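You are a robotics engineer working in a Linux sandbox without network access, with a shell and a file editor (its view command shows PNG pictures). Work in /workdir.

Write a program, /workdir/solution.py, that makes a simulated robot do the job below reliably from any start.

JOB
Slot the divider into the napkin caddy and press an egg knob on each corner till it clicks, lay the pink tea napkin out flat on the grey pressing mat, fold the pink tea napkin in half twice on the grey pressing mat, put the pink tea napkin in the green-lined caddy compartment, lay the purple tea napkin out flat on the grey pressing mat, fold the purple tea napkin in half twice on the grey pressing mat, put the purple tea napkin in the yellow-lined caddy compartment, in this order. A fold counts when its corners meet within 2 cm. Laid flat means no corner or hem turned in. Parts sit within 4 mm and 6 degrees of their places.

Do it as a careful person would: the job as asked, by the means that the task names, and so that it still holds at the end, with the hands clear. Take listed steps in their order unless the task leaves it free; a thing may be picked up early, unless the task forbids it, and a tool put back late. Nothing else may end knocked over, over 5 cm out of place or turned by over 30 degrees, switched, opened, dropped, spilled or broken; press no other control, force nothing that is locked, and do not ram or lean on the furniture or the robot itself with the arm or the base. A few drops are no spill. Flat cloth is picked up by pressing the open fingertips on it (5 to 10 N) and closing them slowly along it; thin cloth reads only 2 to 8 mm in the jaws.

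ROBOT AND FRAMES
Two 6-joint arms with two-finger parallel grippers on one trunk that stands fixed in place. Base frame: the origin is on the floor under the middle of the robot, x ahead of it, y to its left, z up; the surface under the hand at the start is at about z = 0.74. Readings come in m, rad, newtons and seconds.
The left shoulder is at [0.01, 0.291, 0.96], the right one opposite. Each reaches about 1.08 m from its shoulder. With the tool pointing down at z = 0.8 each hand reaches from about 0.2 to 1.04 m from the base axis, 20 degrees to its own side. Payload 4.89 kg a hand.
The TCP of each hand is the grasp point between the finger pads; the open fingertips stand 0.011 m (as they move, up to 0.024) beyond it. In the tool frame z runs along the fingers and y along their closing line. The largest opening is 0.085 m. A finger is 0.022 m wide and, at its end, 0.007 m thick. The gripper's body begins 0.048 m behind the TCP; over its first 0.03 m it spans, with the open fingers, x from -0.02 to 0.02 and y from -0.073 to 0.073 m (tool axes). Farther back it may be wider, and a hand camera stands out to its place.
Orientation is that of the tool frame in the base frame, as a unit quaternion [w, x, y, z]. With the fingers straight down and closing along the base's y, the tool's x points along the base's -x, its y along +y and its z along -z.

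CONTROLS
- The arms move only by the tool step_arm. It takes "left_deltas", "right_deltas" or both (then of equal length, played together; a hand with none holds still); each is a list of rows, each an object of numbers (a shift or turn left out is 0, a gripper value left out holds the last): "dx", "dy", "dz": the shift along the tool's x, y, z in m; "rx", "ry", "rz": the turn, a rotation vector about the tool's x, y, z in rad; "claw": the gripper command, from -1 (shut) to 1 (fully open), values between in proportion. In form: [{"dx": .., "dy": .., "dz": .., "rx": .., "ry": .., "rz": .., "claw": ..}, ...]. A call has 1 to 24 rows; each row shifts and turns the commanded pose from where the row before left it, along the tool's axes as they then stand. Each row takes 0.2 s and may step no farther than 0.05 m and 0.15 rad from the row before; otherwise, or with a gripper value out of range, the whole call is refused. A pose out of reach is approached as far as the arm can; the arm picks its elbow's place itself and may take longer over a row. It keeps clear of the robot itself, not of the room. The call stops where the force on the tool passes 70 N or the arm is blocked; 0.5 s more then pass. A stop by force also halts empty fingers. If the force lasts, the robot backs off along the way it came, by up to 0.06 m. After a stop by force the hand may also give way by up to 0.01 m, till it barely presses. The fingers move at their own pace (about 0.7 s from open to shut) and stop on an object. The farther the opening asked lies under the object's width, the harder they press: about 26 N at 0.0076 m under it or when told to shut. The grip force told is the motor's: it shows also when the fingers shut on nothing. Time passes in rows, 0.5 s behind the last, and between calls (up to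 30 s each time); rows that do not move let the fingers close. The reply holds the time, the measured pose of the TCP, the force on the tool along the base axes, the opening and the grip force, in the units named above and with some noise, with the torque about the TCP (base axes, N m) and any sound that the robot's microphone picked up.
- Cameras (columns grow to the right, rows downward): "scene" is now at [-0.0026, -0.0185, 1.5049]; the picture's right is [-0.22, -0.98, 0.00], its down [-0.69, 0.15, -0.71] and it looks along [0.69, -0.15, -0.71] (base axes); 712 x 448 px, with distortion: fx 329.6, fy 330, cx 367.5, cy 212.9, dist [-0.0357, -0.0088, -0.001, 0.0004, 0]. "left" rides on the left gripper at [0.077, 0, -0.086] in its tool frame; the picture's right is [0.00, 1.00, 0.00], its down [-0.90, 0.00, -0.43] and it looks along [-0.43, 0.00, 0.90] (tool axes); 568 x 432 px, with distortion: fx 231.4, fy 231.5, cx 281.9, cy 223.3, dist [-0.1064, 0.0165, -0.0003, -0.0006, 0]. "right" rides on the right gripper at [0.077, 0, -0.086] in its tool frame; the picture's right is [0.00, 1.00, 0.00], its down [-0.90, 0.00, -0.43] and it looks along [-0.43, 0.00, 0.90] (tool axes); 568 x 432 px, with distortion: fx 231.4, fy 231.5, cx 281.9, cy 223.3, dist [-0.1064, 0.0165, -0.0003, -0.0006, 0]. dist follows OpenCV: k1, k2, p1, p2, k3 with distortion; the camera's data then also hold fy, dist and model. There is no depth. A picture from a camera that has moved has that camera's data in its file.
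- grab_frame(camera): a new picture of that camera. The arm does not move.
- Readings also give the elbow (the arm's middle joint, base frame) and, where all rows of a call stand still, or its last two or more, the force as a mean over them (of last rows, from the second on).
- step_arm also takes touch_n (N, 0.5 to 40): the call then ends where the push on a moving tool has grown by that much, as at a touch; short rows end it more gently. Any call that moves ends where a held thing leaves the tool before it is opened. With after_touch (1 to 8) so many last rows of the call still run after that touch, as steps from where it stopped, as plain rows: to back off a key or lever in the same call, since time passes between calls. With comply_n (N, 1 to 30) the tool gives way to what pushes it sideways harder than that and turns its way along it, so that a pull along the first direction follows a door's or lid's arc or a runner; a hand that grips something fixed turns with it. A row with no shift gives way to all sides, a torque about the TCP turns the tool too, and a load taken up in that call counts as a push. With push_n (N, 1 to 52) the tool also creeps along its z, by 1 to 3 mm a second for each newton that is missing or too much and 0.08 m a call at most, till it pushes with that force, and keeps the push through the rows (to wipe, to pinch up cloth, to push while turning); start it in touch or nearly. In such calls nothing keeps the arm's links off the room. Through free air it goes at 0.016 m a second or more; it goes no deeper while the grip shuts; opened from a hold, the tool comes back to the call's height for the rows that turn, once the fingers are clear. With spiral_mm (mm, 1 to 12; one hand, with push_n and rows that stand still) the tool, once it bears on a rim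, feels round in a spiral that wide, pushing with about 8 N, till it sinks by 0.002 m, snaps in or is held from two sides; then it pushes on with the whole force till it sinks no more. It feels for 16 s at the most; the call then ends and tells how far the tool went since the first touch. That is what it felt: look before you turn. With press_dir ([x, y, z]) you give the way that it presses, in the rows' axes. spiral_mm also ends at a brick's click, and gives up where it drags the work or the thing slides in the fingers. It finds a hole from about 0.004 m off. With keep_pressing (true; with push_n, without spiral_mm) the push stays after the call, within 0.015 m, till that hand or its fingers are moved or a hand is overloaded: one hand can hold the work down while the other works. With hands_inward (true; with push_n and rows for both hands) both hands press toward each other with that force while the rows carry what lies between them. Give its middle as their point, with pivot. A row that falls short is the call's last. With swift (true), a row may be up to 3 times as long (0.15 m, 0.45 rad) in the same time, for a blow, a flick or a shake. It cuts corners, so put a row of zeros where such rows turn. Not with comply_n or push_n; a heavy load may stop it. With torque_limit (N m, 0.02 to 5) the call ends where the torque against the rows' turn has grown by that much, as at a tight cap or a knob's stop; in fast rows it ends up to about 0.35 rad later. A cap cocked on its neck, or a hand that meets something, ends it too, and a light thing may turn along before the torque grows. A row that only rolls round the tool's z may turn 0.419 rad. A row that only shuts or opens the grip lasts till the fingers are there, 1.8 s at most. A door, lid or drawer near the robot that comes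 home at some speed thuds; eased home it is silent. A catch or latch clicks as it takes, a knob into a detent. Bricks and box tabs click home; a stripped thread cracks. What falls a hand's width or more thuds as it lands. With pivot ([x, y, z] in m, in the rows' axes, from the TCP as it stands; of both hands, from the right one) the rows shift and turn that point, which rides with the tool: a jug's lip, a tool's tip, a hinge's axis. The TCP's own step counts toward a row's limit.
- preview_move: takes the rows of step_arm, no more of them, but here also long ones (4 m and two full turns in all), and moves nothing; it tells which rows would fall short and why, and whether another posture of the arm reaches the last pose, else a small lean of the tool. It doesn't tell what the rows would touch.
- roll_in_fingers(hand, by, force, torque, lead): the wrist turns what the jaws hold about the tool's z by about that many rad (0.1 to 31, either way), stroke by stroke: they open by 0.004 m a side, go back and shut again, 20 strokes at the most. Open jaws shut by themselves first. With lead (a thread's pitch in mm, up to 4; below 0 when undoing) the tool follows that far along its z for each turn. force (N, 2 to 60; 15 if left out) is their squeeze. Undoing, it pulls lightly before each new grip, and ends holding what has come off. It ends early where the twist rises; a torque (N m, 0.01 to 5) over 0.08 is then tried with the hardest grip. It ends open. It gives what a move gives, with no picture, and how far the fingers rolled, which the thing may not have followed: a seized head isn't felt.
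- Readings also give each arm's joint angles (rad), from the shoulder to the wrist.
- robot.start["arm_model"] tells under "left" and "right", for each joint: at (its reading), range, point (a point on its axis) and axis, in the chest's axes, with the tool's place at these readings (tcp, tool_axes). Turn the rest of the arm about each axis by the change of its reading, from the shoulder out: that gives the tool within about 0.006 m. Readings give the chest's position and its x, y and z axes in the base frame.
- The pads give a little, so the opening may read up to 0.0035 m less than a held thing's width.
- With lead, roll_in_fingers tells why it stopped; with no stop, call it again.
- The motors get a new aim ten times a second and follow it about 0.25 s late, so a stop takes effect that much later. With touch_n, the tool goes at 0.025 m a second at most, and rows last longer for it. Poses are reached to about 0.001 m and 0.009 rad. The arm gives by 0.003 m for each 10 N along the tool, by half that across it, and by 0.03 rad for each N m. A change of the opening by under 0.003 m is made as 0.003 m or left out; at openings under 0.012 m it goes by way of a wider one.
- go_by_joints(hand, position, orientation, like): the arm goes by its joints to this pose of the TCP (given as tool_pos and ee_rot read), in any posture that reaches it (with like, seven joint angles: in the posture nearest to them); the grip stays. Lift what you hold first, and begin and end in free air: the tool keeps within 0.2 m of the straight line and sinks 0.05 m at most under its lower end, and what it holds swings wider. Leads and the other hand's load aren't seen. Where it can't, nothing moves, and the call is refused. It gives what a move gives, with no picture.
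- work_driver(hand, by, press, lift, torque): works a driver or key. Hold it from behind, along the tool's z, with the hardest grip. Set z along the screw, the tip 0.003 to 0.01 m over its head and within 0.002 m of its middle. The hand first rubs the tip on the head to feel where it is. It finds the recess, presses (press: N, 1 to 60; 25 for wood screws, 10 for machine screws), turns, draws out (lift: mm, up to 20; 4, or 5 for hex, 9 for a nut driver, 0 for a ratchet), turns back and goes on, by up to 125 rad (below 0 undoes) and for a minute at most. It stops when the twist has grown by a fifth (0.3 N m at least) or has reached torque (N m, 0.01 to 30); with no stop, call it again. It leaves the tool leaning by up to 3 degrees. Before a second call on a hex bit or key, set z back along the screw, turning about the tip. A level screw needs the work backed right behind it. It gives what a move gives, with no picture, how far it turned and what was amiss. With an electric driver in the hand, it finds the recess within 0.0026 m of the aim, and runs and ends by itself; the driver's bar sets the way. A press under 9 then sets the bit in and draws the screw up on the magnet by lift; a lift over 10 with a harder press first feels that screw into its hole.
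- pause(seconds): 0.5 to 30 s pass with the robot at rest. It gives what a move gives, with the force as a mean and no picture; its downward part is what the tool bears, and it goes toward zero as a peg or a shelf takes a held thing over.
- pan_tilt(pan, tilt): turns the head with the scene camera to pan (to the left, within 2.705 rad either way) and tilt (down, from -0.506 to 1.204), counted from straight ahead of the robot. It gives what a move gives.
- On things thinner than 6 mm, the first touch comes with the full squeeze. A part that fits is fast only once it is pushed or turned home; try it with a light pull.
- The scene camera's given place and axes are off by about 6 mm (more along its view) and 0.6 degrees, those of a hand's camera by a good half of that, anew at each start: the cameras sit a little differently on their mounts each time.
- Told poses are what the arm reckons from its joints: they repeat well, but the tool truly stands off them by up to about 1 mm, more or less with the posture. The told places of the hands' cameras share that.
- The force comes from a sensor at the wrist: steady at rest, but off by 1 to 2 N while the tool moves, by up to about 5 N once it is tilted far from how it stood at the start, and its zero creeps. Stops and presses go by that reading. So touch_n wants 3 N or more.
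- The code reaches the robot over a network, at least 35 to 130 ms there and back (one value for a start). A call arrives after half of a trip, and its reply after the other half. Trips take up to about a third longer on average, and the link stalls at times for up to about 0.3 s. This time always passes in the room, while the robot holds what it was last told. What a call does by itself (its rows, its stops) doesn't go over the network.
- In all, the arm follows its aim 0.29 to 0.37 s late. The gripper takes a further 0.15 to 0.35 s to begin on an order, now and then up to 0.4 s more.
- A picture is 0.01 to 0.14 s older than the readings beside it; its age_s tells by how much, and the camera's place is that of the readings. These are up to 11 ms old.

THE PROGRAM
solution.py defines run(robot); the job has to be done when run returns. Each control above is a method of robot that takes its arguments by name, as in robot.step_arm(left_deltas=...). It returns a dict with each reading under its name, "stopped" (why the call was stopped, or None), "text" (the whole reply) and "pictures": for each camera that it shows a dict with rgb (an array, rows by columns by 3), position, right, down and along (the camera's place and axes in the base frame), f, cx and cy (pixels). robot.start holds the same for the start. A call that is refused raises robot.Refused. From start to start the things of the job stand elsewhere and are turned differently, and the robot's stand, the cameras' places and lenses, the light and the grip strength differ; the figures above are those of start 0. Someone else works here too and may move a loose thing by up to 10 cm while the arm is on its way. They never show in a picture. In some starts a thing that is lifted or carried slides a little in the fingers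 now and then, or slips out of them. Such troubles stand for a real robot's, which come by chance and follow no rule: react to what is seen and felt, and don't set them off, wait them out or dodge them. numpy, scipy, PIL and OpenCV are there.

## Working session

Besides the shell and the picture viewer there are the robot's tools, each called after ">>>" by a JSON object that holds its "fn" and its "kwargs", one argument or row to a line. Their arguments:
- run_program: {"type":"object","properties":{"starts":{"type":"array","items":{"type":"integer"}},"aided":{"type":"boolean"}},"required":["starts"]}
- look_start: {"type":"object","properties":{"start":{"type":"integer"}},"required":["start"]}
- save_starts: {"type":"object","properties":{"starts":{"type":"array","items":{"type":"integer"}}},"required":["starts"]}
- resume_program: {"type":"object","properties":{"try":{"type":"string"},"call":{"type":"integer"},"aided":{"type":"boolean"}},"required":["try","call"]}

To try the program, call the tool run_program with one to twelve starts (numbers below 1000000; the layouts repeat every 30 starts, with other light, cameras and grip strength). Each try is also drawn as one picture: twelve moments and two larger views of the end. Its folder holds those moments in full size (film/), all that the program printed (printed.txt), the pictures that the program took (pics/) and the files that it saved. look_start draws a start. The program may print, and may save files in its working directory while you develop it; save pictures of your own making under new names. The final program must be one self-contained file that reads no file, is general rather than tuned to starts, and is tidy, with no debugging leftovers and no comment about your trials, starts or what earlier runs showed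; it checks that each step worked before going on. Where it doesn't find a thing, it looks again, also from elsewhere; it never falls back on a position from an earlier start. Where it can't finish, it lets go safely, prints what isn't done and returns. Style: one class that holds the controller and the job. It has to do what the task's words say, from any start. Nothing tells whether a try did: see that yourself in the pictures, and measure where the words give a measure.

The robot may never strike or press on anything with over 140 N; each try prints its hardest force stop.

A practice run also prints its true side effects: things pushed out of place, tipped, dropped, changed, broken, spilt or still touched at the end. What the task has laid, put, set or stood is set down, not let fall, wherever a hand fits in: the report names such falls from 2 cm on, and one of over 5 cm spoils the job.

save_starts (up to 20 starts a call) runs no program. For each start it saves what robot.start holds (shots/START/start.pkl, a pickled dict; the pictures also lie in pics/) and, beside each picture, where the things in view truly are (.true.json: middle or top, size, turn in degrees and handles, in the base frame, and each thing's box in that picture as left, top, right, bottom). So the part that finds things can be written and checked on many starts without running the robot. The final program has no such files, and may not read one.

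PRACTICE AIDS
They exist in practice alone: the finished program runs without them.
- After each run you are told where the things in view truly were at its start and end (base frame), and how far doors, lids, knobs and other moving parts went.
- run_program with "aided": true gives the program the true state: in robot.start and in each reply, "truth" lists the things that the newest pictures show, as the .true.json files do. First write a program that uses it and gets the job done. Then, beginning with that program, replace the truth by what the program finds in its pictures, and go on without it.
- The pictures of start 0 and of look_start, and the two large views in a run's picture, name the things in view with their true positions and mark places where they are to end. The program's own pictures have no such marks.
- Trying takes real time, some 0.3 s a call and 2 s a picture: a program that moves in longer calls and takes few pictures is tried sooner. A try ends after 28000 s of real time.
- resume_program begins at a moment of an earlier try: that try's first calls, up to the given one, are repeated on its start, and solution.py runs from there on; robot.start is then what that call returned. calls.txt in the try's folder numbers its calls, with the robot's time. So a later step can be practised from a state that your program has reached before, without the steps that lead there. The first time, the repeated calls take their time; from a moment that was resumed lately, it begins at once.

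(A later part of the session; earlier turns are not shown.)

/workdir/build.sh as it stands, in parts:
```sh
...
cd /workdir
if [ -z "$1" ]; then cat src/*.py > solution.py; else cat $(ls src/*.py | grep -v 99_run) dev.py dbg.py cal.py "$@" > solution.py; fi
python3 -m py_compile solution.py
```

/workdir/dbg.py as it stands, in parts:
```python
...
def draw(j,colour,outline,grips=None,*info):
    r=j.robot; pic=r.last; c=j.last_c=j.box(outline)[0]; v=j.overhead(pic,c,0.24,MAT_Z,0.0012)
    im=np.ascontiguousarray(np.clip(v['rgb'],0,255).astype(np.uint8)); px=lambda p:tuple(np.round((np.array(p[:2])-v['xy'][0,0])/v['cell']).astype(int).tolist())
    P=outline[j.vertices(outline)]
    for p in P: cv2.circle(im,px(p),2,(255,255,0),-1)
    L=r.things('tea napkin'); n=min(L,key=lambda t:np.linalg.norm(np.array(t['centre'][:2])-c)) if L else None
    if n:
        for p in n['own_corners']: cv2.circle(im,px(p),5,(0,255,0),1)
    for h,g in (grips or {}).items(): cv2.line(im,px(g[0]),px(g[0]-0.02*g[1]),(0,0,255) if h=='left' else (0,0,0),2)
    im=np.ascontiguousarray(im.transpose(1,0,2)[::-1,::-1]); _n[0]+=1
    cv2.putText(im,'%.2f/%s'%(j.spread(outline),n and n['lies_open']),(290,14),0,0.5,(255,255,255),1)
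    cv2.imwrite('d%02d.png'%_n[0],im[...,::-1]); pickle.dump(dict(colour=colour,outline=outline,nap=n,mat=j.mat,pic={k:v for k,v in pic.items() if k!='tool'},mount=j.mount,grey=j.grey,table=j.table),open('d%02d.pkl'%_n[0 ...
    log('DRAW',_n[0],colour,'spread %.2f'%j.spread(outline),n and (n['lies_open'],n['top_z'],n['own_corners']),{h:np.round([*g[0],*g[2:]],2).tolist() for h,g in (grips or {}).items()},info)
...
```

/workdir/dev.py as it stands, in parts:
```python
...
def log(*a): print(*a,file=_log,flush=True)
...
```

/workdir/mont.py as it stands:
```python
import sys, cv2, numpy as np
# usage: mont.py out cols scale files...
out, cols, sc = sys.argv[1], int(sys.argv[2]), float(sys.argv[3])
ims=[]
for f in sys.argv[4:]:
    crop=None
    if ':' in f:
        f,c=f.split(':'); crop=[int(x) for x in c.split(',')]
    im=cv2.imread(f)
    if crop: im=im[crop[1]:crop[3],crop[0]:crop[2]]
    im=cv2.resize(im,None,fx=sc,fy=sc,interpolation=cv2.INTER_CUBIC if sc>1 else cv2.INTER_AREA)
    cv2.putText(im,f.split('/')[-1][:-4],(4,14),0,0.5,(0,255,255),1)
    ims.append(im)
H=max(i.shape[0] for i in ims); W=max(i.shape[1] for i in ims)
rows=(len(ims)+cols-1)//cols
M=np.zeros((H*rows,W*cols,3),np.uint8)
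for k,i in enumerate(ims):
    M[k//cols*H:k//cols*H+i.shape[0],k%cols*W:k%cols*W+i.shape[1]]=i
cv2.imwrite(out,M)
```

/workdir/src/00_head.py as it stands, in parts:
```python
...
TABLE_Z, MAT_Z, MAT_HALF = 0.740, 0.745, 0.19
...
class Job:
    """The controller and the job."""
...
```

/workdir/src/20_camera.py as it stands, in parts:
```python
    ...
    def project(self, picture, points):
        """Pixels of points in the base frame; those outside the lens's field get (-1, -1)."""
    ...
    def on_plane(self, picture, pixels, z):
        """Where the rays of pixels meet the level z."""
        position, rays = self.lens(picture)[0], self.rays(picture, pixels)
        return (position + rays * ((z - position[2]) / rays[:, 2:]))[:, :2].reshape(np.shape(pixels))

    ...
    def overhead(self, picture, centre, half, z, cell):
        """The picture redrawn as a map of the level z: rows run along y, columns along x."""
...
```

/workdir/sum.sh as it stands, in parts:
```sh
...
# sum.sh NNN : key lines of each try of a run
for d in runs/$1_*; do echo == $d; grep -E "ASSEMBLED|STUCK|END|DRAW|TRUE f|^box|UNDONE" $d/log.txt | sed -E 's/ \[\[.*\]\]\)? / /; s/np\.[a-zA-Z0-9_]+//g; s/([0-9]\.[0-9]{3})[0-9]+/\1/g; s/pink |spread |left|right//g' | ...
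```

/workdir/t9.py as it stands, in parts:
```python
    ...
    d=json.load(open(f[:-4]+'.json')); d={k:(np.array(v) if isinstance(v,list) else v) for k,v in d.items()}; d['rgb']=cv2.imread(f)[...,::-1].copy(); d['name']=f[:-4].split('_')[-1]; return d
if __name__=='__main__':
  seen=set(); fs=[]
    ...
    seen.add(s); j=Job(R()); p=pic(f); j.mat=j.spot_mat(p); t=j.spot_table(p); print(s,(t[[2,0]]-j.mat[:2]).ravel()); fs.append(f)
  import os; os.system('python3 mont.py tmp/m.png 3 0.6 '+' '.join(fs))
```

```bash
cd /workdir; for d in runs/045_start{0,2,5,7,13,20}; do echo == $d; grep -E "ASSEMBLED|STUCK|END|DRAW|TRUE f|^box|FOLDMISS|VARIANT|^BITE" $d/log.txt | sed -E 's/np\.[a-zA-Z0-9_]+//g; s/([0-9]\.[0-9]{3})[0-9]+/\1/g; s/pink |spread |left|right//g' | sed -E '/^DRAW/ s/ \[\[.*\]\]\)? / /' | tr -d "'{}:,()" | cut -c1-150; done
```

```text
== runs/045_start0
ASSEMBLED 270.4 359.714
VARIANT 0.018 0.018 0.016 0.025 0.036 0.005 0.09 10.0 0.03
DRAW 1 0.15 0.17 0.807  [0.63 -0.01 0.44 0.0] 0.0 False
BITE 0.04 0.006 0.06 8.0 0.08  0.002 26.0
DRAW 2 0.33 0.33 0.77  [0.67 -0.17 -0.23 0.0]  [0.89 -0.21 2.91 0.0] -1.337 True
DRAW 3 0.33 0.33 0.77  [0.67 -0.17 -0.22 0.0]  [0.89 -0.21 2.92 0.0] -1.346 True
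DRAW 4 0.33 0.33 0.77  [0.64 -0.27 -0.19 0.0]  [0.86 -0.31 -0.19 0.0] -1.381 True
BITE 0.036 0.006 0.05 10.0 0.04  0.002 6.6  0.002 26.1
DRAW 5 0.53 0.53 0.768  [0.7 -0.18 -2.17 0.0]  [0.64 -0.27 0.97 0.0] 0.601 False
BITE 0.036 0.006 0.05 10.0 0.04  0.002 8.6  0.002 2.6
DRAW 6 0.54 0.53 0.775  [0.62 -0.39 -0.38 0.0] 0.0 False
BITE 0.04 0.006 0.06 8.0 0.08  0.002 25.9
DRAW 7 0.34 0.34 0.784  [0.57 -0.25 -0.79 0.15]  [0.64 -0.32 2.35 0.15] -0.779 False
BITE 0.036 0.006 0.03 10.0 0.04  0.002 4.1  0.002 7.9
DRAW 8 0.52 0.51 0.771  [0.58 -0.4 -1.11 0.0] 0.0 False
BITE 0.04 0.006 0.06 8.0 0.08  0.003 7.3
DRAW 9 0.45 0.45 0.772  [0.61 -0.24 -1.06 0.0]  [0.66 -0.35 2.08 0.0] -0.506 False
BITE 0.026 0.006 0.03 10.0 0.04  0.002 7.1  0.002 25.6
DRAW 10 0.57 0.56 0.767  [0.62 -0.39 -0.11 0.45]  [0.81 -0.41 -0.11 -0.1] -1.458 True
BITE 0.026 0.006 0.03 10.0 0.04  0.001 25.9  0.002 3.1
DRAW 11 0.68 0.67 0.764  [0.63 -0.2 -1.58 0.0]  [0.63 -0.42 1.56 0.0] 0.010 True
BITE 0.026 0.006 0.03 10.0 0.04  0.001 25.9  0.001 24.2
TRUE flat [[0.837 -0.451 0.757] [0.56 -0.46 0.752] [0.536 -0.176 0.749] [0.83 -0.166 0.748]] 0.94 0.757 sides 277 285 294 285 diag 408 399
DRAW 12 0.97 0.94 0.757  [0.53 -0.19 -1.51 0.0]  [0.55 -0.45 1.64 0.0] fold False
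BITE 0.026 0.006 0.04 8.0 0.03  0.001 26.1  0.002 4.6
STUCK the napkin was not found
END 759.3 1266.787
== runs/045_start2
ASSEMBLED 229.3 311.014
VARIANT 0.04 0.04 0.016 0.025 0.026 0.005 0.11 10.0 0.03
DRAW 1 0.18 0.2 0.805  [0.5 0.42 0.66 0.0] 0.0 False
BITE 0.04 0.006 0.06 8.0 0.08  0.002 11.1
DRAW 2 0.42 0.42 0.771  [0.64 0.14 -0.38 0.0]  [0.8 0.07 2.76 0.0] -1.188 True
BITE 0.036 0.006 0.05 10.0 0.04  0.002 38.8  0.002 8.7
DRAW 3 0.48 0.48 0.771  [0.5 0.14 -0.08 0.0]  [0.71 0.13 3.06 0.0] -1.486 True
BITE 0.036 0.006 0.03 10.0 0.04  0.002 4.9  0.002 13.9
DRAW 4 0.83 0.83 0.777  [0.7 -0.15 -3.14 0.0]  [0.49 -0.16 0.0 0.0] 1.567 True
BITE 0.026 0.006 0.05 6.0 0.03  0.001 39.4  0.001 37.9
DRAW 5 0.95 0.95 0.759  [0.49 0.16 -0.12 0.0]  [0.7 0.14 3.03 0.0] -1.454 True
BITE 0.026 0.006 0.05 6.0 0.03  0.000 38.8  0.002 38.7
DRAW 6 0.94 0.94 0.759  [0.69 -0.14 -3.2 0.0]  [0.47 -0.13 -0.06 0.0] 1.628 True
BITE 0.036 0.006 0.05 10.0 0.04  0.002 12.8  0.002 8.0
DRAW 7 0.96 0.96 0.756  [0.49 0.13 -0.01 0.0]  [0.7 0.13 3.13 0.0] -1.557 True
BITE 0.026 0.006 0.03 10.0 0.03  0.001 38.6  0.001 5.7
DRAW 8 0.96 0.96 0.759  [0.49 0.16 -0.1 0.0]  [0.69 0.14 3.04 0.0] -1.471 True
BITE 0.026 0.006 0.03 10.0 0.03  0.001 39.3  0.002 6.1
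DRAW 9 0.96 0.96 0.759  [0.48 0.12 0.04 0.0]  [0.69 0.13 3.19 0.0] -1.614 True
BITE 0.026 0.006 0.05 6.0 0.03  0.001 38.0  0.002 3.5
TRUE flat [[0.45 0.162 0.746] [0.435 -0.133 0.751] [0.726 -0.151 0.747] [0.738 0.13 0.749]] 0.96 0.758 sides 295 292 281 290 diag 417 401
DRAW 10 0.97 0.96 0.758  [0.44 0.12 -1.62 0.0]  [0.43 -0.09 1.52 0.0] fold False
BITE 0.026 0.006 0.04 8.0 0.03  0.002 2.9  0.001 38.6
TRUE fold1 [[0.409 0.118 0.747] [0.424 -0.158 0.746] [0.428 -0.165 0.751] [0.432 0.128 0.747]] 0.48 0.761 sides 276 9 293 25 diag 284 286
box [0.307 0.159]
DRAW 13 0.49 0.48 0.761  [0.55 0.13 -3.13 0.15]  [0.43 0.13 0.01 0.15] fold True
FOLDMISS True
DRAW 14 0.49 0.48 0.761  [0.55 0.13 -3.12 0.15]  [0.43 0.13 0.03 0.15] fold True
FOLDMISS True
TRUE fold2 [[0.409 0.118 0.747] [0.424 -0.158 0.746] [0.428 -0.165 0.751] [0.432 0.128 0.747]] 0.48 0.761 sides 276 9 293 25 diag 284 286
box [0.306 0.158]
DRAW 16 0.49 0.48 0.761  [0.57 -0.02 1.56 0.0] stow
BITE 0.026 0.005 0.11 10.0 0.03  0.001 38.8
DRAW 17 0.25 0.25 0.788  
TRUE final [[0.692 -0.221 0.78] [0.56 -0.211 0.78] [0.594 -0.206 0.779] [0.657 -0.228 0.78]] 0.25 0.788 sides 132 34 67 36 diag 99 98
VARIANT purple 0.018 0.018 0.016 0.025 0.036 0.005 0.09 10.0 0.03
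DRAW 18 purple 0.16 0.19 0.785  [0.86 0.3 -1.03 0.0] 0.0 False
BITE 0.04 0.006 0.06 8.0 0.08  0.003 8.4
DRAW 19 purple 0.40 0.41 0.791  [0.51 0.07 -0.65 0.0]  [0.6 -0.0 2.49 0.0] -0.919 False
BITE 0.036 0.006 0.03 10.0 0.04  0.002 39.0  0.002 8.7
DRAW 20 purple 0.74 0.75 0.771  [0.52 0.08 -0.01 0.0]  [0.73 0.08 3.13 0.0] -1.560 True
BITE 0.026 0.006 0.03 10.0 0.04  0.001 39.3  0.006 25.3
TRUE flat [[0.724 -0.147 0.759] [0.435 -0.135 0.751] [0.447 0.155 0.748] [0.735 0.128 0.757]] 0.96 0.76 sides 289 290 289 275 diag 410 399
DRAW 21 purple 0.97 0.96 0.76  [0.45 0.14 -1.62 0.0]  [0.43 -0.12 1.52 0.0] fold False
BITE 0.026 0.006 0.04 8.0 0.03  0.0 30.7  0.000 38.8
FOLDMISS False
DRAW 22 purple 0.96 0.95 0.76  [0.45 0.14 -1.63 0.0]  [0.44 -0.12 1.51 0.0] fold False
BITE 0.026 0.006 0.04 8.0 0.03  0.001 39.1  0.001 38.6
TRUE fold1 [[0.433 -0.154 0.748] [0.419 -0.153 0.761] [0.434 0.131 0.748] [0.436 0.136 0.748]] 0.49 0.77 sides 19 285 5 290 diag 285 290
box [0.308  0.153]
DRAW 25 purple 0.48 0.49 0.77  [0.55 0.14 0.01 -0.27]  [0.44 0.14 0.01 0.27] fold True
BITE 0.036 0.005 0.075 10.0 0.03  0.002 8.4  0.002 38.8
TRUE fold2 [[0.467 -0.076 0.754] [0.473 -0.106 0.746] [0.482 -0.086 0.75] [0.499 -0.085 0.747]] 0.28 0.762 sides 32 22 17 34 diag 18 33
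box [0.164 0.154]
STUCK the caddy was not found
END 985.4 1631.329
== runs/045_start5
ASSEMBLED 202.2 246.915
VARIANT 0.04 0.04 0.016 0.025 0.026 0.005 0.11 10.0 0.03
DRAW 1 0.24 0.26 0.798  [0.57 0.29 -1.28 0.0] 0.0 False
BITE 0.04 0.006 0.06 8.0 0.08  0.002 43.2
DRAW 2 0.32 0.32 0.785  [0.56 0.03 -1.28 0.15]  [0.59 -0.04 1.87 0.15] -0.294 False
BITE 0.026 0.006 0.03 10.0 0.04  0.001 37.1  0.001 40.4
DRAW 3 0.62 0.62 0.773  [0.52 0.06 -0.21 0.0]  [0.72 0.02 2.93 0.0] -1.357 True
BITE 0.036 0.006 0.03 10.0 0.04  0.002 4.8  0.002 12.3
DRAW 4 0.96 0.96 0.757  [0.48 0.08 -0.01 0.0]  [0.7 0.08 3.13 0.0] -1.563 True
BITE 0.026 0.006 0.05 6.0 0.03  0.001 42.6  0.0 34.6
TRUE flat [[0.733 0.082 0.746] [0.449 0.082 0.754] [0.447 -0.21 0.746] [0.728 -0.191 0.754]] 0.96 0.757 sides 284 292 282 273 diag 409 390
DRAW 5 0.96 0.96 0.757  [0.44 0.04 -1.56 0.0]  [0.44 -0.18 1.59 0.0] fold False
BITE 0.026 0.006 0.04 8.0 0.03  0.001 42.8  0.001 42.2
STUCK the napkin was not found
END 451.3 713.123
== runs/045_start7
ASSEMBLED 200.1 259.900
VARIANT 0.04 0.04 0.016 0.025 0.026 0.005 0.11 10.0 0.03
DRAW 1 0.17 0.18 0.8  [0.54 0.2 0.38 0.0] 0.0 False
BITE 0.04 0.006 0.06 8.0 0.08  0.002 12.8
DRAW 2 0.33 0.33 0.776  [0.6 0.09 -0.17 0.0]  [0.83 0.03 2.97 0.0] -1.401 True
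BITE 0.036 0.006 0.05 10.0 0.04  0.002 4.9  0.002 29.5
DRAW 3 0.55 0.54 0.77  [0.74 0.08 -2.44 0.0]  [0.58 -0.05 0.7 0.0] 0.872 True
BITE 0.036 0.006 0.03 10.0 0.04  0.002 3.9  0.002 3.3
TRUE flat [[0.8 0.079 0.754] [0.787 -0.201 0.754] [0.496 -0.2 0.748] [0.512 0.087 0.748]] 0.95 0.759 sides 280 291 287 288 diag 413 398
DRAW 4 0.96 0.95 0.759  [0.5 0.05 -1.61 0.0]  [0.49 -0.16 1.53 0.0] fold False
BITE 0.026 0.006 0.04 8.0 0.03  0.0 24.4  0.001 30.5
FOLDMISS False
DRAW 5 0.95 0.93 0.759  [0.51 0.05 -1.63 0.0]  [0.5 -0.16 1.51 0.0] fold False
BITE 0.026 0.006 0.04 8.0 0.03  0.001 30.0  0.001 29.6
TRUE fold1 [[0.488 0.109 0.746] [0.47 -0.183 0.746] [0.452 -0.171 0.752] [0.485 0.1 0.746]] 0.5 0.76 sides 293 22 273 9 diag 282 283
box [0.307 0.157]
DRAW 8 0.50 0.5 0.76  [0.61 0.11 -0.07 -0.27]  [0.51 0.11 -0.07 0.27] fold True
BITE 0.036 0.005 0.075 10.0 0.03  0.003 9.0  0.008 27.4
TRUE fold2 [[0.6 -0.026 0.751] [0.493 -0.078 0.748] [0.514 -0.132 0.746] [0.533 -0.132 0.747]] 0.29 0.769 sides 119 58 19 125 diag 137 67
box [0.177 0.174]
DRAW 10 0.29 0.29 0.769  [0.66 -0.06 1.57 0.0] stow
BITE 0.026 0.005 0.11 10.0 0.03  0.008 26.7
DRAW 11 0.30 0.3 0.801  
TRUE final [[0.793 -0.278 0.77] [0.828 -0.238 0.752] [0.709 -0.335 0.749] [0.716 -0.353 0.75]] 0.3 0.801 sides 56 154 19 109 diag 104 161
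VARIANT purple 0.018 0.018 0.016 0.025 0.036 0.005 0.09 10.0 0.03
DRAW 12 purple 0.27 0.3 0.791  [0.73 0.27 -1.27 0.0] 0.0 False
BITE 0.04 0.006 0.06 8.0 0.08  0.006 25.4
DRAW 13 purple 0.48 0.48 0.768  [0.84 -0.03 -2.6 0.0]  [0.67 -0.13 0.54 0.0] 1.032 True
BITE 0.036 0.006 0.03 10.0 0.04  0.002 29.8  0.002 5.6
DRAW 14 purple 0.83 0.82 0.759  [0.75 -0.2 -3.21 -0.15]  [0.54 -0.19 -0.07 0.0] 1.639 True
BITE 0.026 0.006 0.03 10.0 0.03  0.001 29.9  0.001 29.3
DRAW 15 purple 0.95 0.95 0.758  [0.53 0.08 0.01 0.0]  [0.73 0.08 3.15 0.0] -1.581 True
BITE 0.026 0.006 0.05 6.0 0.03  0.001 30.5  0.001 4.1
TRUE flat [[0.772 -0.202 0.754] [0.781 0.081 0.746] [0.489 0.1 0.746] [0.481 -0.193 0.749]] 0.98 0.757 sides 283 293 293 291 diag 414 406
DRAW 16 purple 0.98 0.98 0.757  [0.49 0.08 -1.61 0.0]  [0.47 -0.17 1.53 0.0] fold False
BITE 0.026 0.006 0.04 8.0 0.03  0.0 24.3  0.001 29.9
FOLDMISS False
DRAW 17 purple 0.98 0.98 0.758  [0.49 0.08 -1.62 0.0]  [0.48 -0.18 1.52 0.0] fold False
BITE 0.026 0.006 0.04 8.0 0.03  0.0 17.7  0.001 29.5
FOLDMISS False
TRUE fold1 [[0.772 -0.202 0.754] [0.78 0.081 0.746] [0.491 0.096 0.747] [0.487 -0.19 0.746]] 0.98 0.758 sides 283 289 286 285 diag 410 399
box [0.302  0.300]
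DRAW 20 purple 0.98 0.98 0.758  [0.77 0.09 -0.04 0.0]  [0.52 0.1 -0.04 0.0] fold True
BITE 0.036 0.005 0.075 10.0 0.03  0.008 17.5  0.001 30.0
FOLDMISS True
DRAW 21 purple 0.20 0.22 0.804  [0.54 0.15 -3.0 0.15]  [0.43 0.13 0.15 0.15] fold True
FOLDMISS True
TRUE fold2 [[0.573 0.134 0.754] [0.618 0.086 0.746] [0.466 0.052 0.749] [0.486 -0.007 0.746]] 0.22 0.804 sides 66 156 62 166 diag 135 161
box [0.197  0.140]
STUCK the caddy was not found
END 784.3 1248.588
== runs/045_start13
ASSEMBLED 211.6 266.581
VARIANT 0.04 0.04 0.016 0.025 0.036 0.005 0.09 10.0 0.03
DRAW 1 0.18 0.21 0.793  [0.6 0.28 0.83 0.0] 0.0 False
BITE 0.04 0.006 0.06 8.0 0.08  0.002 8.7
DRAW 2 0.42 0.43 0.775  [0.65 -0.11 -0.67 0.15]  [0.75 -0.19 2.47 0.15] -0.896 False
BITE 0.036 0.006 0.05 10.0 0.04  0.002 15.8  0.002 7.6
DRAW 3 0.70 0.69 0.768  [0.67 -0.3 0.17 0.27]  [0.87 -0.26 0.17 -0.27] -1.744 True
DRAW 4 0.70 0.69 0.768  [0.67 -0.07 0.06 0.0]  [0.87 -0.06 0.06 0.0] -1.627 True
BITE 0.026 0.006 0.03 10.0 0.04  0.001 39.3  0.000 0.0
DRAW 5 0.67 0.65 0.767  [0.67 -0.3 0.18 0.27]  [0.87 -0.26 0.18 -0.27] -1.747 True
DRAW 6 0.66 0.65 0.767  [0.68 -0.08 0.06 0.0]  [0.87 -0.07 0.06 0.0] -1.626 True
DRAW 7 0.67 0.65 0.767  [0.63 -0.11 -1.7 0.0]  [0.62 -0.23 1.44 0.0] 0.129 False
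BITE 0.036 0.006 0.05 10.0 0.04  0.002 9.0  0.002 36.7
DRAW 8 0.68 0.68 0.77  [0.67 -0.07 0.06 0.0]  [0.87 -0.06 0.06 0.0] -1.630 True
BITE 0.026 0.006 0.03 10.0 0.04  0.001 2.2  0.001 39.2
TRUE flat [[0.607 -0.324 0.749] [0.889 -0.294 0.761] [0.881 -0.028 0.746] [0.593 -0.032 0.746]] 0.95 0.761 sides 284 267 288 292 diag 403 396
DRAW 9 0.95 0.95 0.761  [0.59 -0.07 -1.53 0.0]  [0.6 -0.28 1.61 0.0] fold False
BITE 0.026 0.006 0.04 8.0 0.03  0.001 39.8  0.001 39.2
TRUE fold1 [[0.597 -0.274 0.747] [0.587 -0.303 0.746] [0.582 -0.017 0.752] [0.578 -0.029 0.75]] 0.46 0.77 sides 31 286 13 246 diag 257 274
box [0.297 0.148]
DRAW 12 0.46 0.46 0.77  [0.7 -0.01 -3.2 0.15]  [0.6 -0.01 -0.06 0.15] fold True
FOLDMISS True
DRAW 13 0.45 0.46 0.77  [0.67 -0.02 -3.19 0.27]  [0.6 -0.01 -0.05 0.27] fold True
FOLDMISS True
TRUE fold2 [[0.597 -0.274 0.747] [0.587 -0.303 0.746] [0.582 -0.017 0.752] [0.578 -0.029 0.75]] 0.46 0.77 sides 31 286 13 246 diag 257 274
box [0.298 0.147]
DRAW 15 0.47 0.46 0.77  [0.72 -0.16 1.54 0.0] stow
BITE 0.036 0.005 0.09 10.0 0.03  0.008 25.2
DRAW 16 0.27 0.26 0.794  
TRUE final [[0.792 -0.381 0.776] [0.746 -0.374 0.783] [0.824 -0.385 0.777] [0.848 -0.383 0.758]] 0.26 0.794 sides 47 79 31 59 diag 32 105
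VARIANT purple 0.018 0.018 0.016 0.025 0.026 0.005 0.11 10.0 0.03
DRAW 17 purple 0.27 0.29 0.787  [0.81 0.19 -0.63 0.0] 0.0 False
BITE 0.04 0.006 0.06 8.0 0.08  0.003 6.8
DRAW 18 purple 0.35 0.35 0.79  [0.8 -0.05 -2.65 0.15]  [0.7 -0.1 0.49 0.15] 1.080 False
BITE 0.026 0.006 0.03 10.0 0.04  0.001 40.2  0.002 4.0
DRAW 19 purple 0.51 0.53 0.801  [0.67 -0.02 -0.19 0.0]  [0.86 -0.05 2.95 0.0] -1.383 True
BITE 0.036 0.006 0.03 10.0 0.04  0.001 40.1  0.002 12.5
DRAW 20 purple 0.92 0.93 0.766  [0.63 -0.04 0.06 0.0]  [0.84 -0.02 0.06 0.0] -1.635 True
BITE 0.026 0.006 0.05 6.0 0.03  0.000 39.6  0.001 40.0
DRAW 21 purple 0.91 0.91 0.766  [0.64 -0.05 0.07 0.0]  [0.84 -0.03 0.07 0.0] -1.640 True
BITE 0.036 0.006 0.05 10.0 0.04  0.002 10.8  0.001 39.8
DRAW 22 purple 0.95 0.95 0.771  [0.63 -0.02 -0.01 0.0]  [0.85 -0.01 3.13 0.0] -1.564 True
BITE 0.026 0.006 0.03 10.0 0.03  0.001 39.7  0.001 40.1
DRAW 23 purple 0.95 0.95 0.768  [0.63 -0.02 0.08 0.0]  [0.85 -0.02 0.08 0.0] -1.647 True
BITE 0.026 0.006 0.03 10.0 0.03  0.001 39.2  0.001 8.0
TRUE flat [[0.592 0.007 0.746] [0.575 -0.281 0.751] [0.866 -0.301 0.749] [0.885 -0.014 0.755]] 0.98 0.758 sides 289 292 288 294 diag 412 409
DRAW 24 purple 0.98 0.98 0.758  [0.59 -0.01 -1.63 0.0]  [0.57 -0.27 1.51 0.0] fold False
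BITE 0.026 0.006 0.04 8.0 0.03  0.001 12.5  0.002 6.2
TRUE fold1 [[0.56 -0.022 0.744] [0.577 -0.304 0.753] [0.577 -0.311 0.751] [0.572 -0.023 0.746]] 0.51 0.762 sides 283 7 288 12 diag 290 281
box [0.309 0.153]
DRAW 27 purple 0.50 0.51 0.762  [0.69 -0.01 -3.1 0.15]  [0.58 -0.02 0.05 0.15] fold True
BITE 0.036 0.005 0.075 10.0 0.03  0.008 39.6  0.002 15.2
TRUE fold2 [[0.632 -0.238 0.747] [0.633 -0.247 0.751] [0.581 -0.003 0.755] [0.72 -0.024 0.752]] 0.4 0.773 sides 10 250 141 231 diag 241 239
box [0.270 0.161]
STUCK the caddy was not found
END 998.2 1523.630
== runs/045_start20
ASSEMBLED 245.4 324.862
VARIANT 0.04 0.04 0.016 0.025 0.026 0.005 0.11 10.0 0.03
DRAW 1 0.18 0.2 0.795  [0.5 0.31 0.32 0.0] 0.0 False
BITE 0.04 0.006 0.06 8.0 0.08  0.001 27.1
DRAW 2 0.26 0.26 0.791  [0.63 -0.0 -0.22 0.0]  [0.81 -0.02 2.92 0.0] -1.349 True
BITE 0.026 0.006 0.03 10.0 0.04  0.002 26.8  0.0 22.2
DRAW 3 0.25 0.26 0.787  [0.63 -0.0 -0.24 0.15]  [0.8 -0.02 2.9 0.15] -1.333 True
BITE 0.036 0.006 0.05 10.0 0.04  0.003 4.3  0.002 6.0
DRAW 4 0.41 0.41 0.781  [0.74 -0.02 -1.62 0.0]  [0.74 -0.2 1.52 0.0] 0.046 True
BITE 0.026 0.006 0.03 10.0 0.04  0.0 21.6  0.002 26.5
DRAW 5 0.40 0.41 0.781  [0.74 -0.02 -1.65 0.0]  [0.74 -0.2 1.49 0.0] 0.077 True
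BITE 0.036 0.006 0.05 10.0 0.04  0.002 26.4  0.002 26.6
DRAW 6 0.39 0.39 0.784  [0.73 -0.02 -1.58 0.0]  [0.74 -0.19 1.56 0.0] 0.011 True
BITE 0.026 0.006 0.03 10.0 0.04  0.002 10.8  0.002 27.2
DRAW 7 0.39 0.38 0.783  [0.63 0.03 -1.96 0.0]  [0.58 -0.08 1.18 0.0] 0.389 False
BITE 0.026 0.006 0.03 10.0 0.04  0.001 26.6  0.001 26.8
DRAW 8 0.81 0.81 0.759  [0.53 0.01 -0.17 0.0]  [0.74 -0.02 2.97 0.0] -1.396 True
BITE 0.026 0.006 0.03 10.0 0.03  0.001 23.0  0.0 21.5
DRAW 9 0.80 0.79 0.761  [0.53 0.01 -0.18 0.0]  [0.74 -0.02 2.96 0.0] -1.392 True
BITE 0.036 0.006 0.03 10.0 0.04  0.002 27.0  0.002 27.2
DRAW 10 0.97 0.95 0.761  [0.48 0.04 0.03 0.0]  [0.69 0.04 3.17 0.0] -1.601 True
BITE 0.026 0.006 0.03 10.0 0.03  0.001 23.8  0.0 12.4
DRAW 11 0.95 0.94 0.761  [0.48 0.04 0.01 0.0]  [0.69 0.04 3.15 0.0] -1.577 True
BITE 0.036 0.006 0.05 10.0 0.04  0.002 6.9  0.002 12.9
TRUE flat [[0.753 0.029 0.751] [0.738 -0.249 0.753] [0.445 -0.243 0.753] [0.464 0.043 0.752]] 0.96 0.759 sides 278 293 287 289 diag 411 400
DRAW 12 0.97 0.96 0.759  [0.46 0.01 -1.62 0.0]  [0.44 -0.2 1.52 0.0] fold False
BITE 0.026 0.006 0.04 8.0 0.03  0.001 27.3  0.001 27.1
STUCK the napkin was not found
END 719.8 1151.821
```

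```bash
cd /workdir; for s in 5 20; do echo == $s; grep -n "BITE" runs/045_start$s/log.txt | tail -1; n=$(grep -n "^BITE" runs/045_start$s/log.txt | tail -1 | cut -d: -f1); tail -n +$n runs/045_start$s/log.txt | cut -c1-220 | head -24; done; echo; n=$(grep -n "^box" runs/045_start2/log.txt | tail -1 | cut -d: -f1); tail -n +$n runs/045_start2/log.txt | cut -c1-200 | head -12; ls runs/045_start5 runs/045_start5/pics | tail -30
```

```text
== 5
180:BITE (0.026, 0.006, 0.04, 8.0, 0.03) {'left': (0.0015, 42.8), 'right': (0.0015, 42.2)}
BITE (0.026, 0.006, 0.04, 8.0, 0.03) {'left': (0.0015, 42.8), 'right': (0.0015, 42.2)}
  . t=385.5/608 n16 l 0.3245 0.0519 0.8421 f+0.4-0.6+0.5 o1.5 g42 r 0.3242 -0.1688 0.8421 f-0.7-1.0+0.0 o1.5 g42  
  . t=390.1/622 n19 l 0.5973 0.0520 0.8939 f+0.3-0.4+0.5 o1.5 g44 r 0.5972 -0.1691 0.8953 f-0.1-1.0+0.9 o1.5 g42  
lower [[0.41544449551968987, 0.07260037402868338], [0.4284444955196899, -0.20239962597131664]] expected 0.4434444955196899 -0.05839962597131662 held [[-0.020692750788111277, 0.15017603232236731], [-0.020692770857697055, 
TRUE mid [[0.426, 0.077, 0.758], [0.596, 0.086, 0.875], [0.605, -0.196, 0.846], [0.44, -0.203, 0.746]] 0.59 0.877 sides 207 284 193 281 diag 338 353
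  . t=394.4/637 n15 l 0.4204 0.0451 0.7718 f+0.3+0.8+0.0 o1.5 g42 r 0.4299 -0.1744 0.7731 f-2.0-1.0+3.6 o1.5 g44  
TRUE down [[0.424, 0.078, 0.753], [0.43, 0.079, 0.755], [0.459, -0.206, 0.753], [0.44, -0.203, 0.746]] 0.46 0.777 sides 6 286 20 282 diag 286 282
  . t=396.0/642 n1 l 0.4205 0.0451 0.7722 f+0.9+0.9+1.5 o14.5 g0 r 0.4299 -0.1744 0.7730 f-1.8-1.6+1.9 o14.5 g0  
  . t=397.4/645 n24 l 0.4172 0.0454 0.7746 f+0.3+0.5-0.3 o14.5 g0 r 0.3798 -0.1937 0.7756 f-1.4-1.2+1.5 o14.5 g0  ["right hand out of reach, approached as far as the arm can: row 3 (row 3: the arm would meet the robot's 
  . t=401.9/651 n18 l 0.4571 0.5602 1.0801 f+0.0-0.4+0.4 o14.5 g0  
  . t=403.6/653 n24 r 0.3800 -0.1937 0.7755 f-1.4-1.1+1.5 o85.3 g0  ["right hand out of reach, approached as far as the arm can: row 1 (row 1: the arm would meet the robot's body; short by 0"]
  . t=404.9/655 n24 r 0.3800 -0.1937 0.7755 f-1.2-1.2+1.3 o85.3 g0  ["right hand out of reach, approached as far as the arm can: row 1 (row 1: the arm would meet the robot's body; short by 0"]
  . t=406.3/656 n24 r 0.3800 -0.1937 0.7755 f-1.5-1.1+1.3 o85.3 g0  ["right hand out of reach, approached as far as the arm can: row 1 (row 1: the arm would meet the robot's body; short by 0"]
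  . t=407.6/658 n24 r 0.3800 -0.1937 0.7755 f-1.4-1.2+1.5 o85.3 g0  ["right hand out of reach, approached as far as the arm can: row 1 (row 1: the arm would meet the robot's body; short by 0"]
  . t=408.9/660 n24 r 0.3800 -0.1937 0.7755 f-1.1-1.2+1.5 o85.3 g0  ["right hand out of reach, approached as far as the arm can: row 1 (row 1: the arm would meet the robot's body; short by 0"]
  . t=410.3/662 n24 r 0.3800 -0.1937 0.7755 f-1.5-1.1+1.4 o85.3 g0  ["right hand out of reach, approached as far as the arm can: row 1 (row 1: the arm would meet the robot's body; short by 0"]
  . t=411.7/664 n24 r 0.3800 -0.1937 0.7755 f-1.3-1.2+1.5 o85.3 g0  ["right hand out of reach, approached as far as the arm can: row 1 (row 1: the arm would meet the robot's body; short by 0"]
  . t=413.0/666 n24 r 0.3800 -0.1937 0.7755 f-1.3-1.3+1.4 o85.3 g0  ["right hand out of reach, approached as far as the arm can: row 1 (row 1: the arm would meet the robot's body; short by 0"]
  . t=414.4/667 n24 r 0.3800 -0.1937 0.7755 f-1.4-1.2+1.6 o85.3 g0  ["right hand out of reach, approached as far as the arm can: row 1 (row 1: the arm would meet the robot's body; short by 0"]
  . t=415.7/670 n24 r 0.3800 -0.1937 0.7755 f-1.4-1.1+1.7 o85.3 g0  ["right hand out of reach, approached as far as the arm can: row 1 (row 1: the arm would meet the robot's body; short by 0"]
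  . t=417.1/672 n24 r 0.3800 -0.1937 0.7755 f-1.5-1.2+1.4 o85.3 g0  ["right hand out of reach, approached as far as the arm can: row 1 (row 1: the arm would meet the robot's body; short by 0"]
  . t=418.5/673 n24 r 0.3800 -0.1937 0.7755 f-1.3-1.1+1.5 o85.3 g0  ["right hand out of reach, approached as far as the arm can: row 1 (row 1: the arm would meet the robot's body; short by 0"]
  . t=419.8/676 n24 r 0.3800 -0.1937 0.7755 f-1.3-1.1+1.5 o85.3 g0  ["right hand out of reach, approached as far as the arm can: row 1 (row 1: the arm would meet the robot's body; short by 0"]
  . t=421.2/678 n24 r 0.3800 -0.1937 0.7755 f-1.4-1.2+1.5 o85.3 g0  ["right hand out of reach, approached as far as the arm can: row 1 (row 1: the arm would meet the robot's body; short by 0"]
== 20
335:BITE (0.026, 0.006, 0.04, 8.0, 0.03) {'left': (0.0017, 27.3), 'right': (0.0017, 27.1)}
BITE (0.026, 0.006, 0.04, 8.0, 0.03) {'left': (0.0017, 27.3), 'right': (0.0017, 27.1)}
  . t=658.4/1049 n17 l 0.3171 -0.0015 0.8402 f-1.0-0.5+0.5 o1.7 g27 r 0.3167 -0.2131 0.8431 f-0.4+0.7+0.2 o1.7 g27  
  . t=662.9/1062 n19 l 0.5986 -0.0014 0.8959 f-0.7+0.0-0.7 o1.7 g27 r 0.5959 -0.2130 0.8950 f-0.2+0.4-0.2 o1.7 g27  
lower [[0.4252801997665252, 0.04703631454924366], [0.4162801997665252, -0.23596368545075636]] expected 0.4432801997665252 -0.10796368545075634 held [[-0.01924698998822562, 0.1456821056998751], [-0.019247013319334778, -0.
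TRUE mid [[0.431, 0.049, 0.751], [0.42, -0.236, 0.754], [0.586, -0.247, 0.862], [0.6, 0.032, 0.885]] 0.6 0.885 sides 285 198 280 216 diag 352 348
  . t=666.9/1076 n15 l 0.4273 0.0120 0.7745 f+0.5-0.6-0.9 o1.7 g27 r 0.4180 -0.1994 0.7730 f-1.2-0.2+0.7 o1.7 g27  
TRUE down [[0.43, 0.049, 0.751], [0.42, -0.236, 0.754], [0.415, -0.223, 0.757], [0.437, 0.045, 0.768]] 0.47 0.768 sides 285 14 269 19 diag 272 282
  . t=668.5/1081 n1 l 0.4273 0.0120 0.7746 f+0.8-0.1-1.3 o14.5 g0 r 0.4181 -0.1994 0.7733 f-0.6-0.4+2.3 o13.9 g0  
  . t=669.6/1085 n24 l 0.4250 0.0114 0.7762 f+0.5+0.0-1.2 o14.5 g0 r 0.3851 -0.2110 0.7745 f-1.0-1.0+0.4 o14.5 g0  ["right hand out of reach, approached as far as the arm can: row 2 (row 2: the arm would meet the robot's
  . t=674.1/1091 n19 l 0.4585 0.5603 1.0802 f-0.7-0.3-0.3 o14.5 g0  
  . t=675.6/1093 n24 r 0.3847 -0.2108 0.7747 f-0.4-1.1+0.4 o85.3 g0  ["right hand out of reach, approached as far as the arm can: row 1 (row 1: the arm would meet the robot's body; short by 0"]
  . t=676.8/1095 n24 r 0.3847 -0.2108 0.7747 f-0.6-0.8+0.2 o85.3 g0  ["right hand out of reach, approached as far as the arm can: row 1 (row 1: the arm would meet the robot's body; short by 0"]
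  . t=678.1/1098 n24 r 0.3847 -0.2108 0.7747 f-0.6-0.9+0.0 o85.3 g0  ["right hand out of reach, approached as far as the arm can: row 1 (row 1: the arm would meet the robot's body; short by 0"]
  . t=679.4/1100 n24 r 0.3847 -0.2108 0.7747 f-0.7-0.9+0.2 o85.3 g0  ["right hand out of reach, approached as far as the arm can: row 1 (row 1: the arm would meet the robot's body; short by 0"]
  . t=680.6/1102 n24 r 0.3847 -0.2108 0.7747 f-0.6-1.0+0.3 o85.3 g0  ["right hand out of reach, approached as far as the arm can: row 1 (row 1: the arm would meet the robot's body; short by 0"]
  . t=681.9/1104 n24 r 0.3847 -0.2108 0.7747 f-0.6-1.0+0.2 o85.3 g0  ["right hand out of reach, approached as far as the arm can: row 1 (row 1: the arm would meet the robot's body; short by 0"]
  . t=683.1/1106 n24 r 0.3847 -0.2108 0.7747 f-0.4-0.8+0.3 o85.3 g0  ["right hand out of reach, approached as far as the arm can: row 1 (row 1: the arm would meet the robot's body; short by 0"]
  . t=684.3/1108 n24 r 0.3847 -0.2108 0.7747 f-0.4-1.2+0.3 o85.3 g0  ["right hand out of reach, approached as far as the arm can: row 1 (row 1: the arm would meet the robot's body; short by 0"]
  . t=685.7/1110 n24 r 0.3847 -0.2108 0.7747 f-0.5-0.9+0.2 o85.3 g0  ["right hand out of reach, approached as far as the arm can: row 1 (row 1: the arm would meet the robot's body; short by 0"]
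  . t=686.9/1112 n24 r 0.3847 -0.2108 0.7747 f-0.8-1.0+0.3 o85.3 g0  ["right hand out of reach, approached as far as the arm can: row 1 (row 1: the arm would meet the robot's body; short by 0"]
  . t=688.2/1114 n24 r 0.3847 -0.2108 0.7747 f-0.6-1.0+0.3 o85.3 g0  ["right hand out of reach, approached as far as the arm can: row 1 (row 1: the arm would meet the robot's body; short by 0"]
  . t=689.4/1116 n24 r 0.3847 -0.2108 0.7747 f-0.6-0.9+0.1 o85.3 g0  ["right hand out of reach, approached as far as the arm can: row 1 (row 1: the arm would meet the robot's body; short by 0"]
  . t=690.8/1118 n24 r 0.3847 -0.2108 0.7747 f-0.5-1.0+0.1 o85.3 g0  ["right hand out of reach, approached as far as the arm can: row 1 (row 1: the arm would meet the robot's body; short by 0"]
  . t=692.0/1120 n24 r 0.3847 -0.2108 0.7747 f-0.7-0.9+0.3 o85.3 g0  ["right hand out of reach, approached as far as the arm can: row 1 (row 1: the arm would meet the robot's body; short by 0"]

box [0.1643 0.1543]
  . t=949.8/1600 n17 l 0.4596 0.5603 1.0796 f-0.2-0.4-1.1 o85.1 g0  
  . t=954.5/1606 n15 r 0.5256 -0.0819 0.8379 f+0.2+0.1+1.2 o85.1 g0  
  . t=957.5/1609 n11 r 0.7144 -0.2731 0.9476 f-0.4+0.6+0.2 o85.1 g0  
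  . t=961.2/1612 n14 r 0.4604 -0.5603 1.0788 f+0.2-0.4-0.3 o85.1 g0  
  . t=965.2/1615 n16 r 0.6614 0.0193 1.0279 f-0.6-0.2+0.3 o85.1 g0  
  . t=967.5/1617 n7 r 0.8192 -0.0106 1.0456 f-0.4+0.0-0.2 o85.1 g0  
  . t=970.7/1620 n12 r 0.6677 -0.3783 1.0281 f-0.1-0.3+0.0 o85.1 g0  
  . t=973.4/1622 n8 r 0.8811 -0.3747 1.0293 f+0.0-0.4+0.0 o85.1 g0  
  . t=976.8/1625 n13 r 0.4606 -0.5600 1.0791 f+0.6+0.0+0.1 o85.1 g0  
  . t=979.5/1627 n10 l 0.6686 0.3379 1.0281 f+0.4+0.4+0.1 o85.1 g0  
  . t=982.0/1629 n8 l 0.8728 0.3367 1.0314 f+0.3+0.9+0.7 o85.1 g0  
264_right.json
264_right.png
266_right.json
266_right.png
268_right.json
268_right.png
270_right.json
270_right.png
272_right.json
272_right.png
274_right.json
274_right.png
277_right.json
277_right.png
279_right.json
279_right.png
281_right.json
281_right.png
283_right.json
283_right.png
286_left.json
286_left.png
289_right.json
289_right.png
291_right.json
291_right.png
293_right.json
293_right.png
295_left.json
295_left.png
```

```bash
cd /workdir; cat t9.py | head -20; ls runs/045_*/c*.pkl | wc -l; cat > t11.py <<'E'
import sys,pickle,numpy as np,cv2,glob
src=''.join(open(f).read() for f in sorted(glob.glob('src/*.py')))
exec(src.replace('log(','(lambda *a:0)('))
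def load(f):
    d=pickle.load(open(f,'rb')); j=Job.__new__(Job); j.mat=d['mat']; j.mount=d['mount']; j.grey=d['grey']; j.table=d['table']; return j,d
if __name__=='__main__':
    T=[]
    for f in sys.argv[2:]:
        j,d=load(f); v=j.overhead(d['pic'],d['place'][:2],0.06,MAT_Z+0.002,0.0004)
        im=np.ascontiguousarray(np.clip(v['rgb'],0,255).astype(np.uint8)); px=lambda p:tuple(np.round((np.array(p[:2])-v['xy'][0,0])/v['cell']).astype(int).tolist())
        if d['nap']:
            for p in d['nap']['own_corners']: cv2.circle(im,px(j.on_plane(d['pic'],j.project(d['pic'],np.array(p)),MAT_Z+.002)),3,(0,255,0),1)
        im=np.ascontiguousarray(im.transpose(1,0,2)[::-1,::-1]); cv2.putText(im,f[9:-4]+' '+d['tag'],(4,14),0,0.45,(255,255,0),1); T.append(im)
    c=int(sys.argv[1]); T+=[T[0]*0]*(-len(T)%c)
    cv2.imwrite('tmp/m.png',np.vstack([np.hstack(T[i:i+c]) for i in range(0,len(T),c)])[...,::-1])
E
python3 t11.py 5 runs/045_start{2,7,13}/c*.pkl
```

```text
import pickle,runpy,numpy as np,cv2,json,glob,re
np.set_printoptions(precision=3,suppress=True,linewidth=200)
G=runpy.run_path('solution.py'); Job=G['Job']
class R: start=pickle.load(open('shots/0/start.pkl','rb'))
def pic(f):
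    d=json.load(open(f[:-4]+'.json')); d={k:(np.array(v) if isinstance(v,list) else v) for k,v in d.items()}; d['rgb']=cv2.imread(f)[...,::-1].copy(); d['name']=f[:-4].split('_')[-1]; return d
if __name__=='__main__':
  seen=set(); fs=[]
  for f in sorted(glob.glob('runs/0[14]*/pics/002_scene.png')):
    s=int(re.search(r'start(\d+)',f).group(1))
    if s in seen: continue
    seen.add(s); j=Job(R()); p=pic(f); j.mat=j.spot_mat(p); t=j.spot_table(p); print(s,(t[[2,0]]-j.mat[:2]).ravel()); fs.append(f)
  import os; os.system('python3 mont.py tmp/m.png 3 0.6 '+' '.join(fs))
18Traceback (most recent call last):
  File "/workdir/t11.py", line 3, in <module>
    exec(src.replace('log(','(lambda *a:0)('))
    ~~~~^^^^^^^^^^^^^^^^^^^^^^^^^^^^^^^^^^^^^^
  File "<string>", line 344
    red, green, blue = np.moveaxis(np.(lambda *a:0)(rgb + 4.0), -1, 0)
                                      ^
SyntaxError: invalid syntax
```

View /workdir/tmp/m.png

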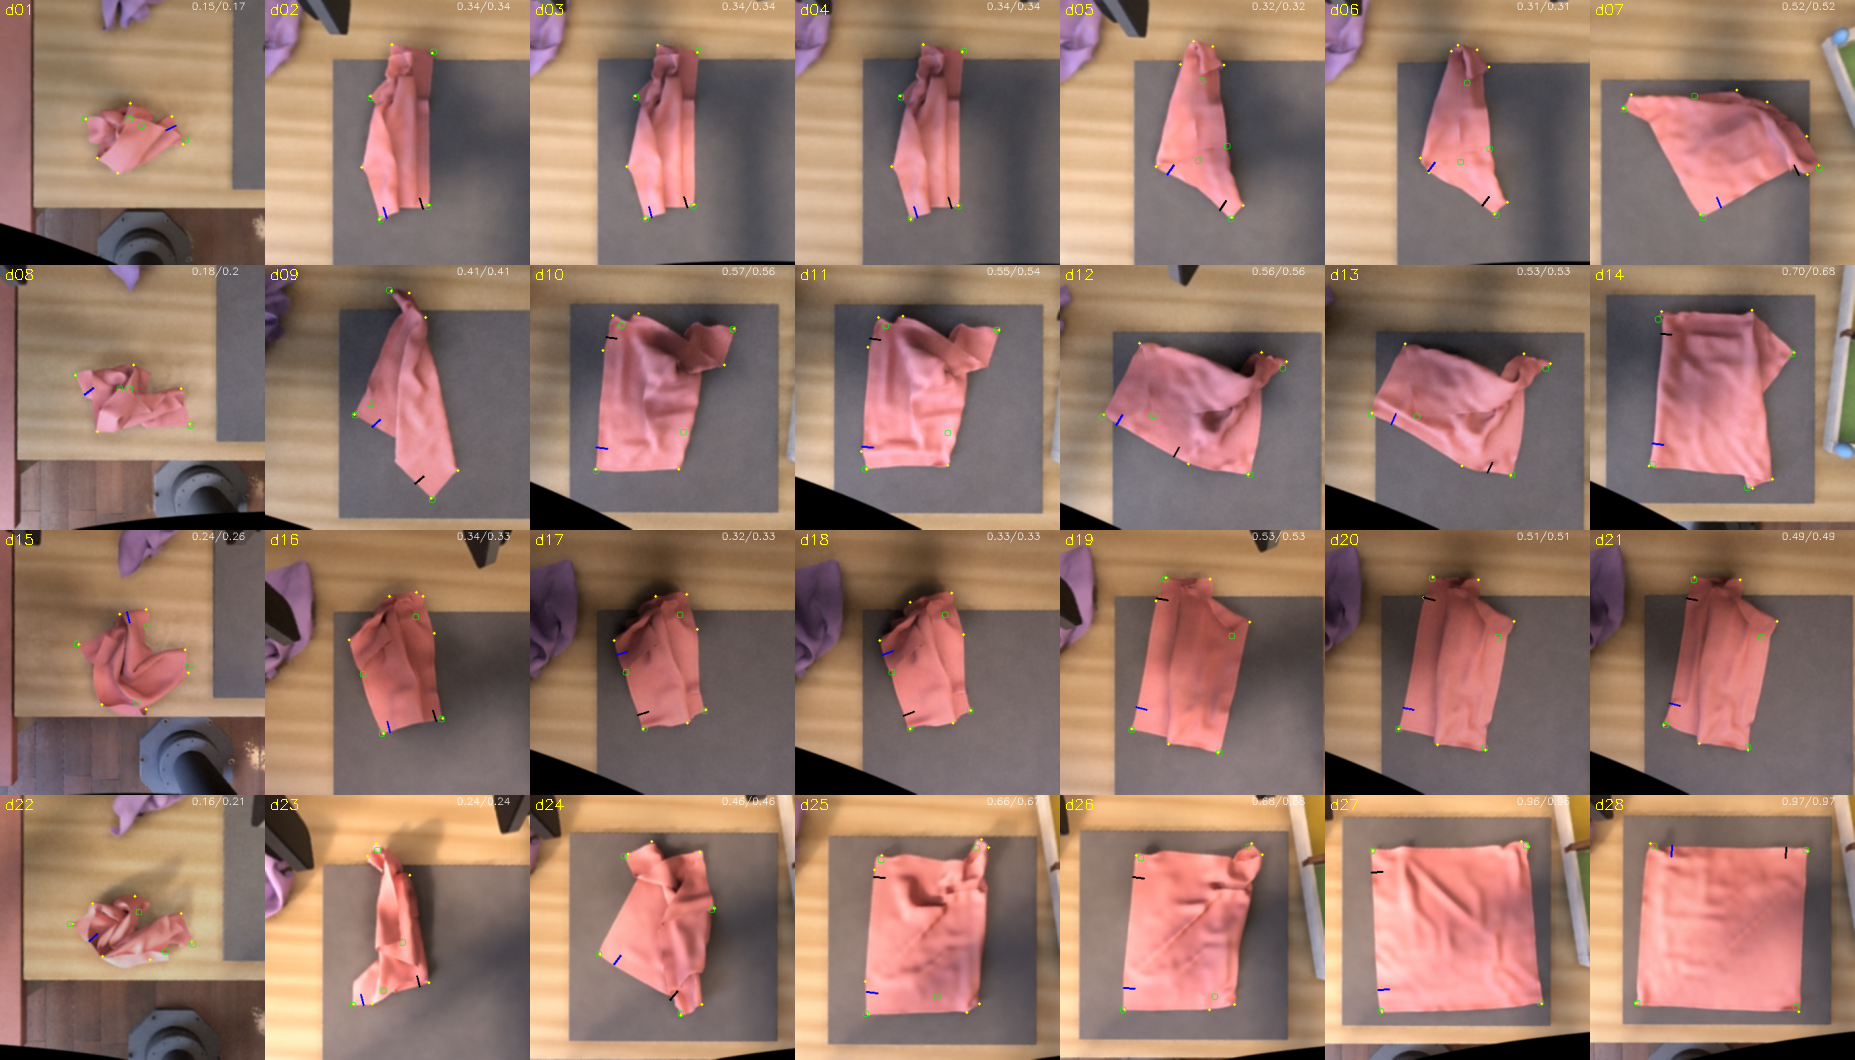

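```bash
cd /workdir; sed -i "s/exec(src.replace('log(','(lambda \*a:0)('))/log=truth=draw=lambda *a:0; exec(src)/" t11.py; python3 t11.py 6 runs/045_start{2,7,13}/c*.pkl && echo ok
```

```text
ok
```

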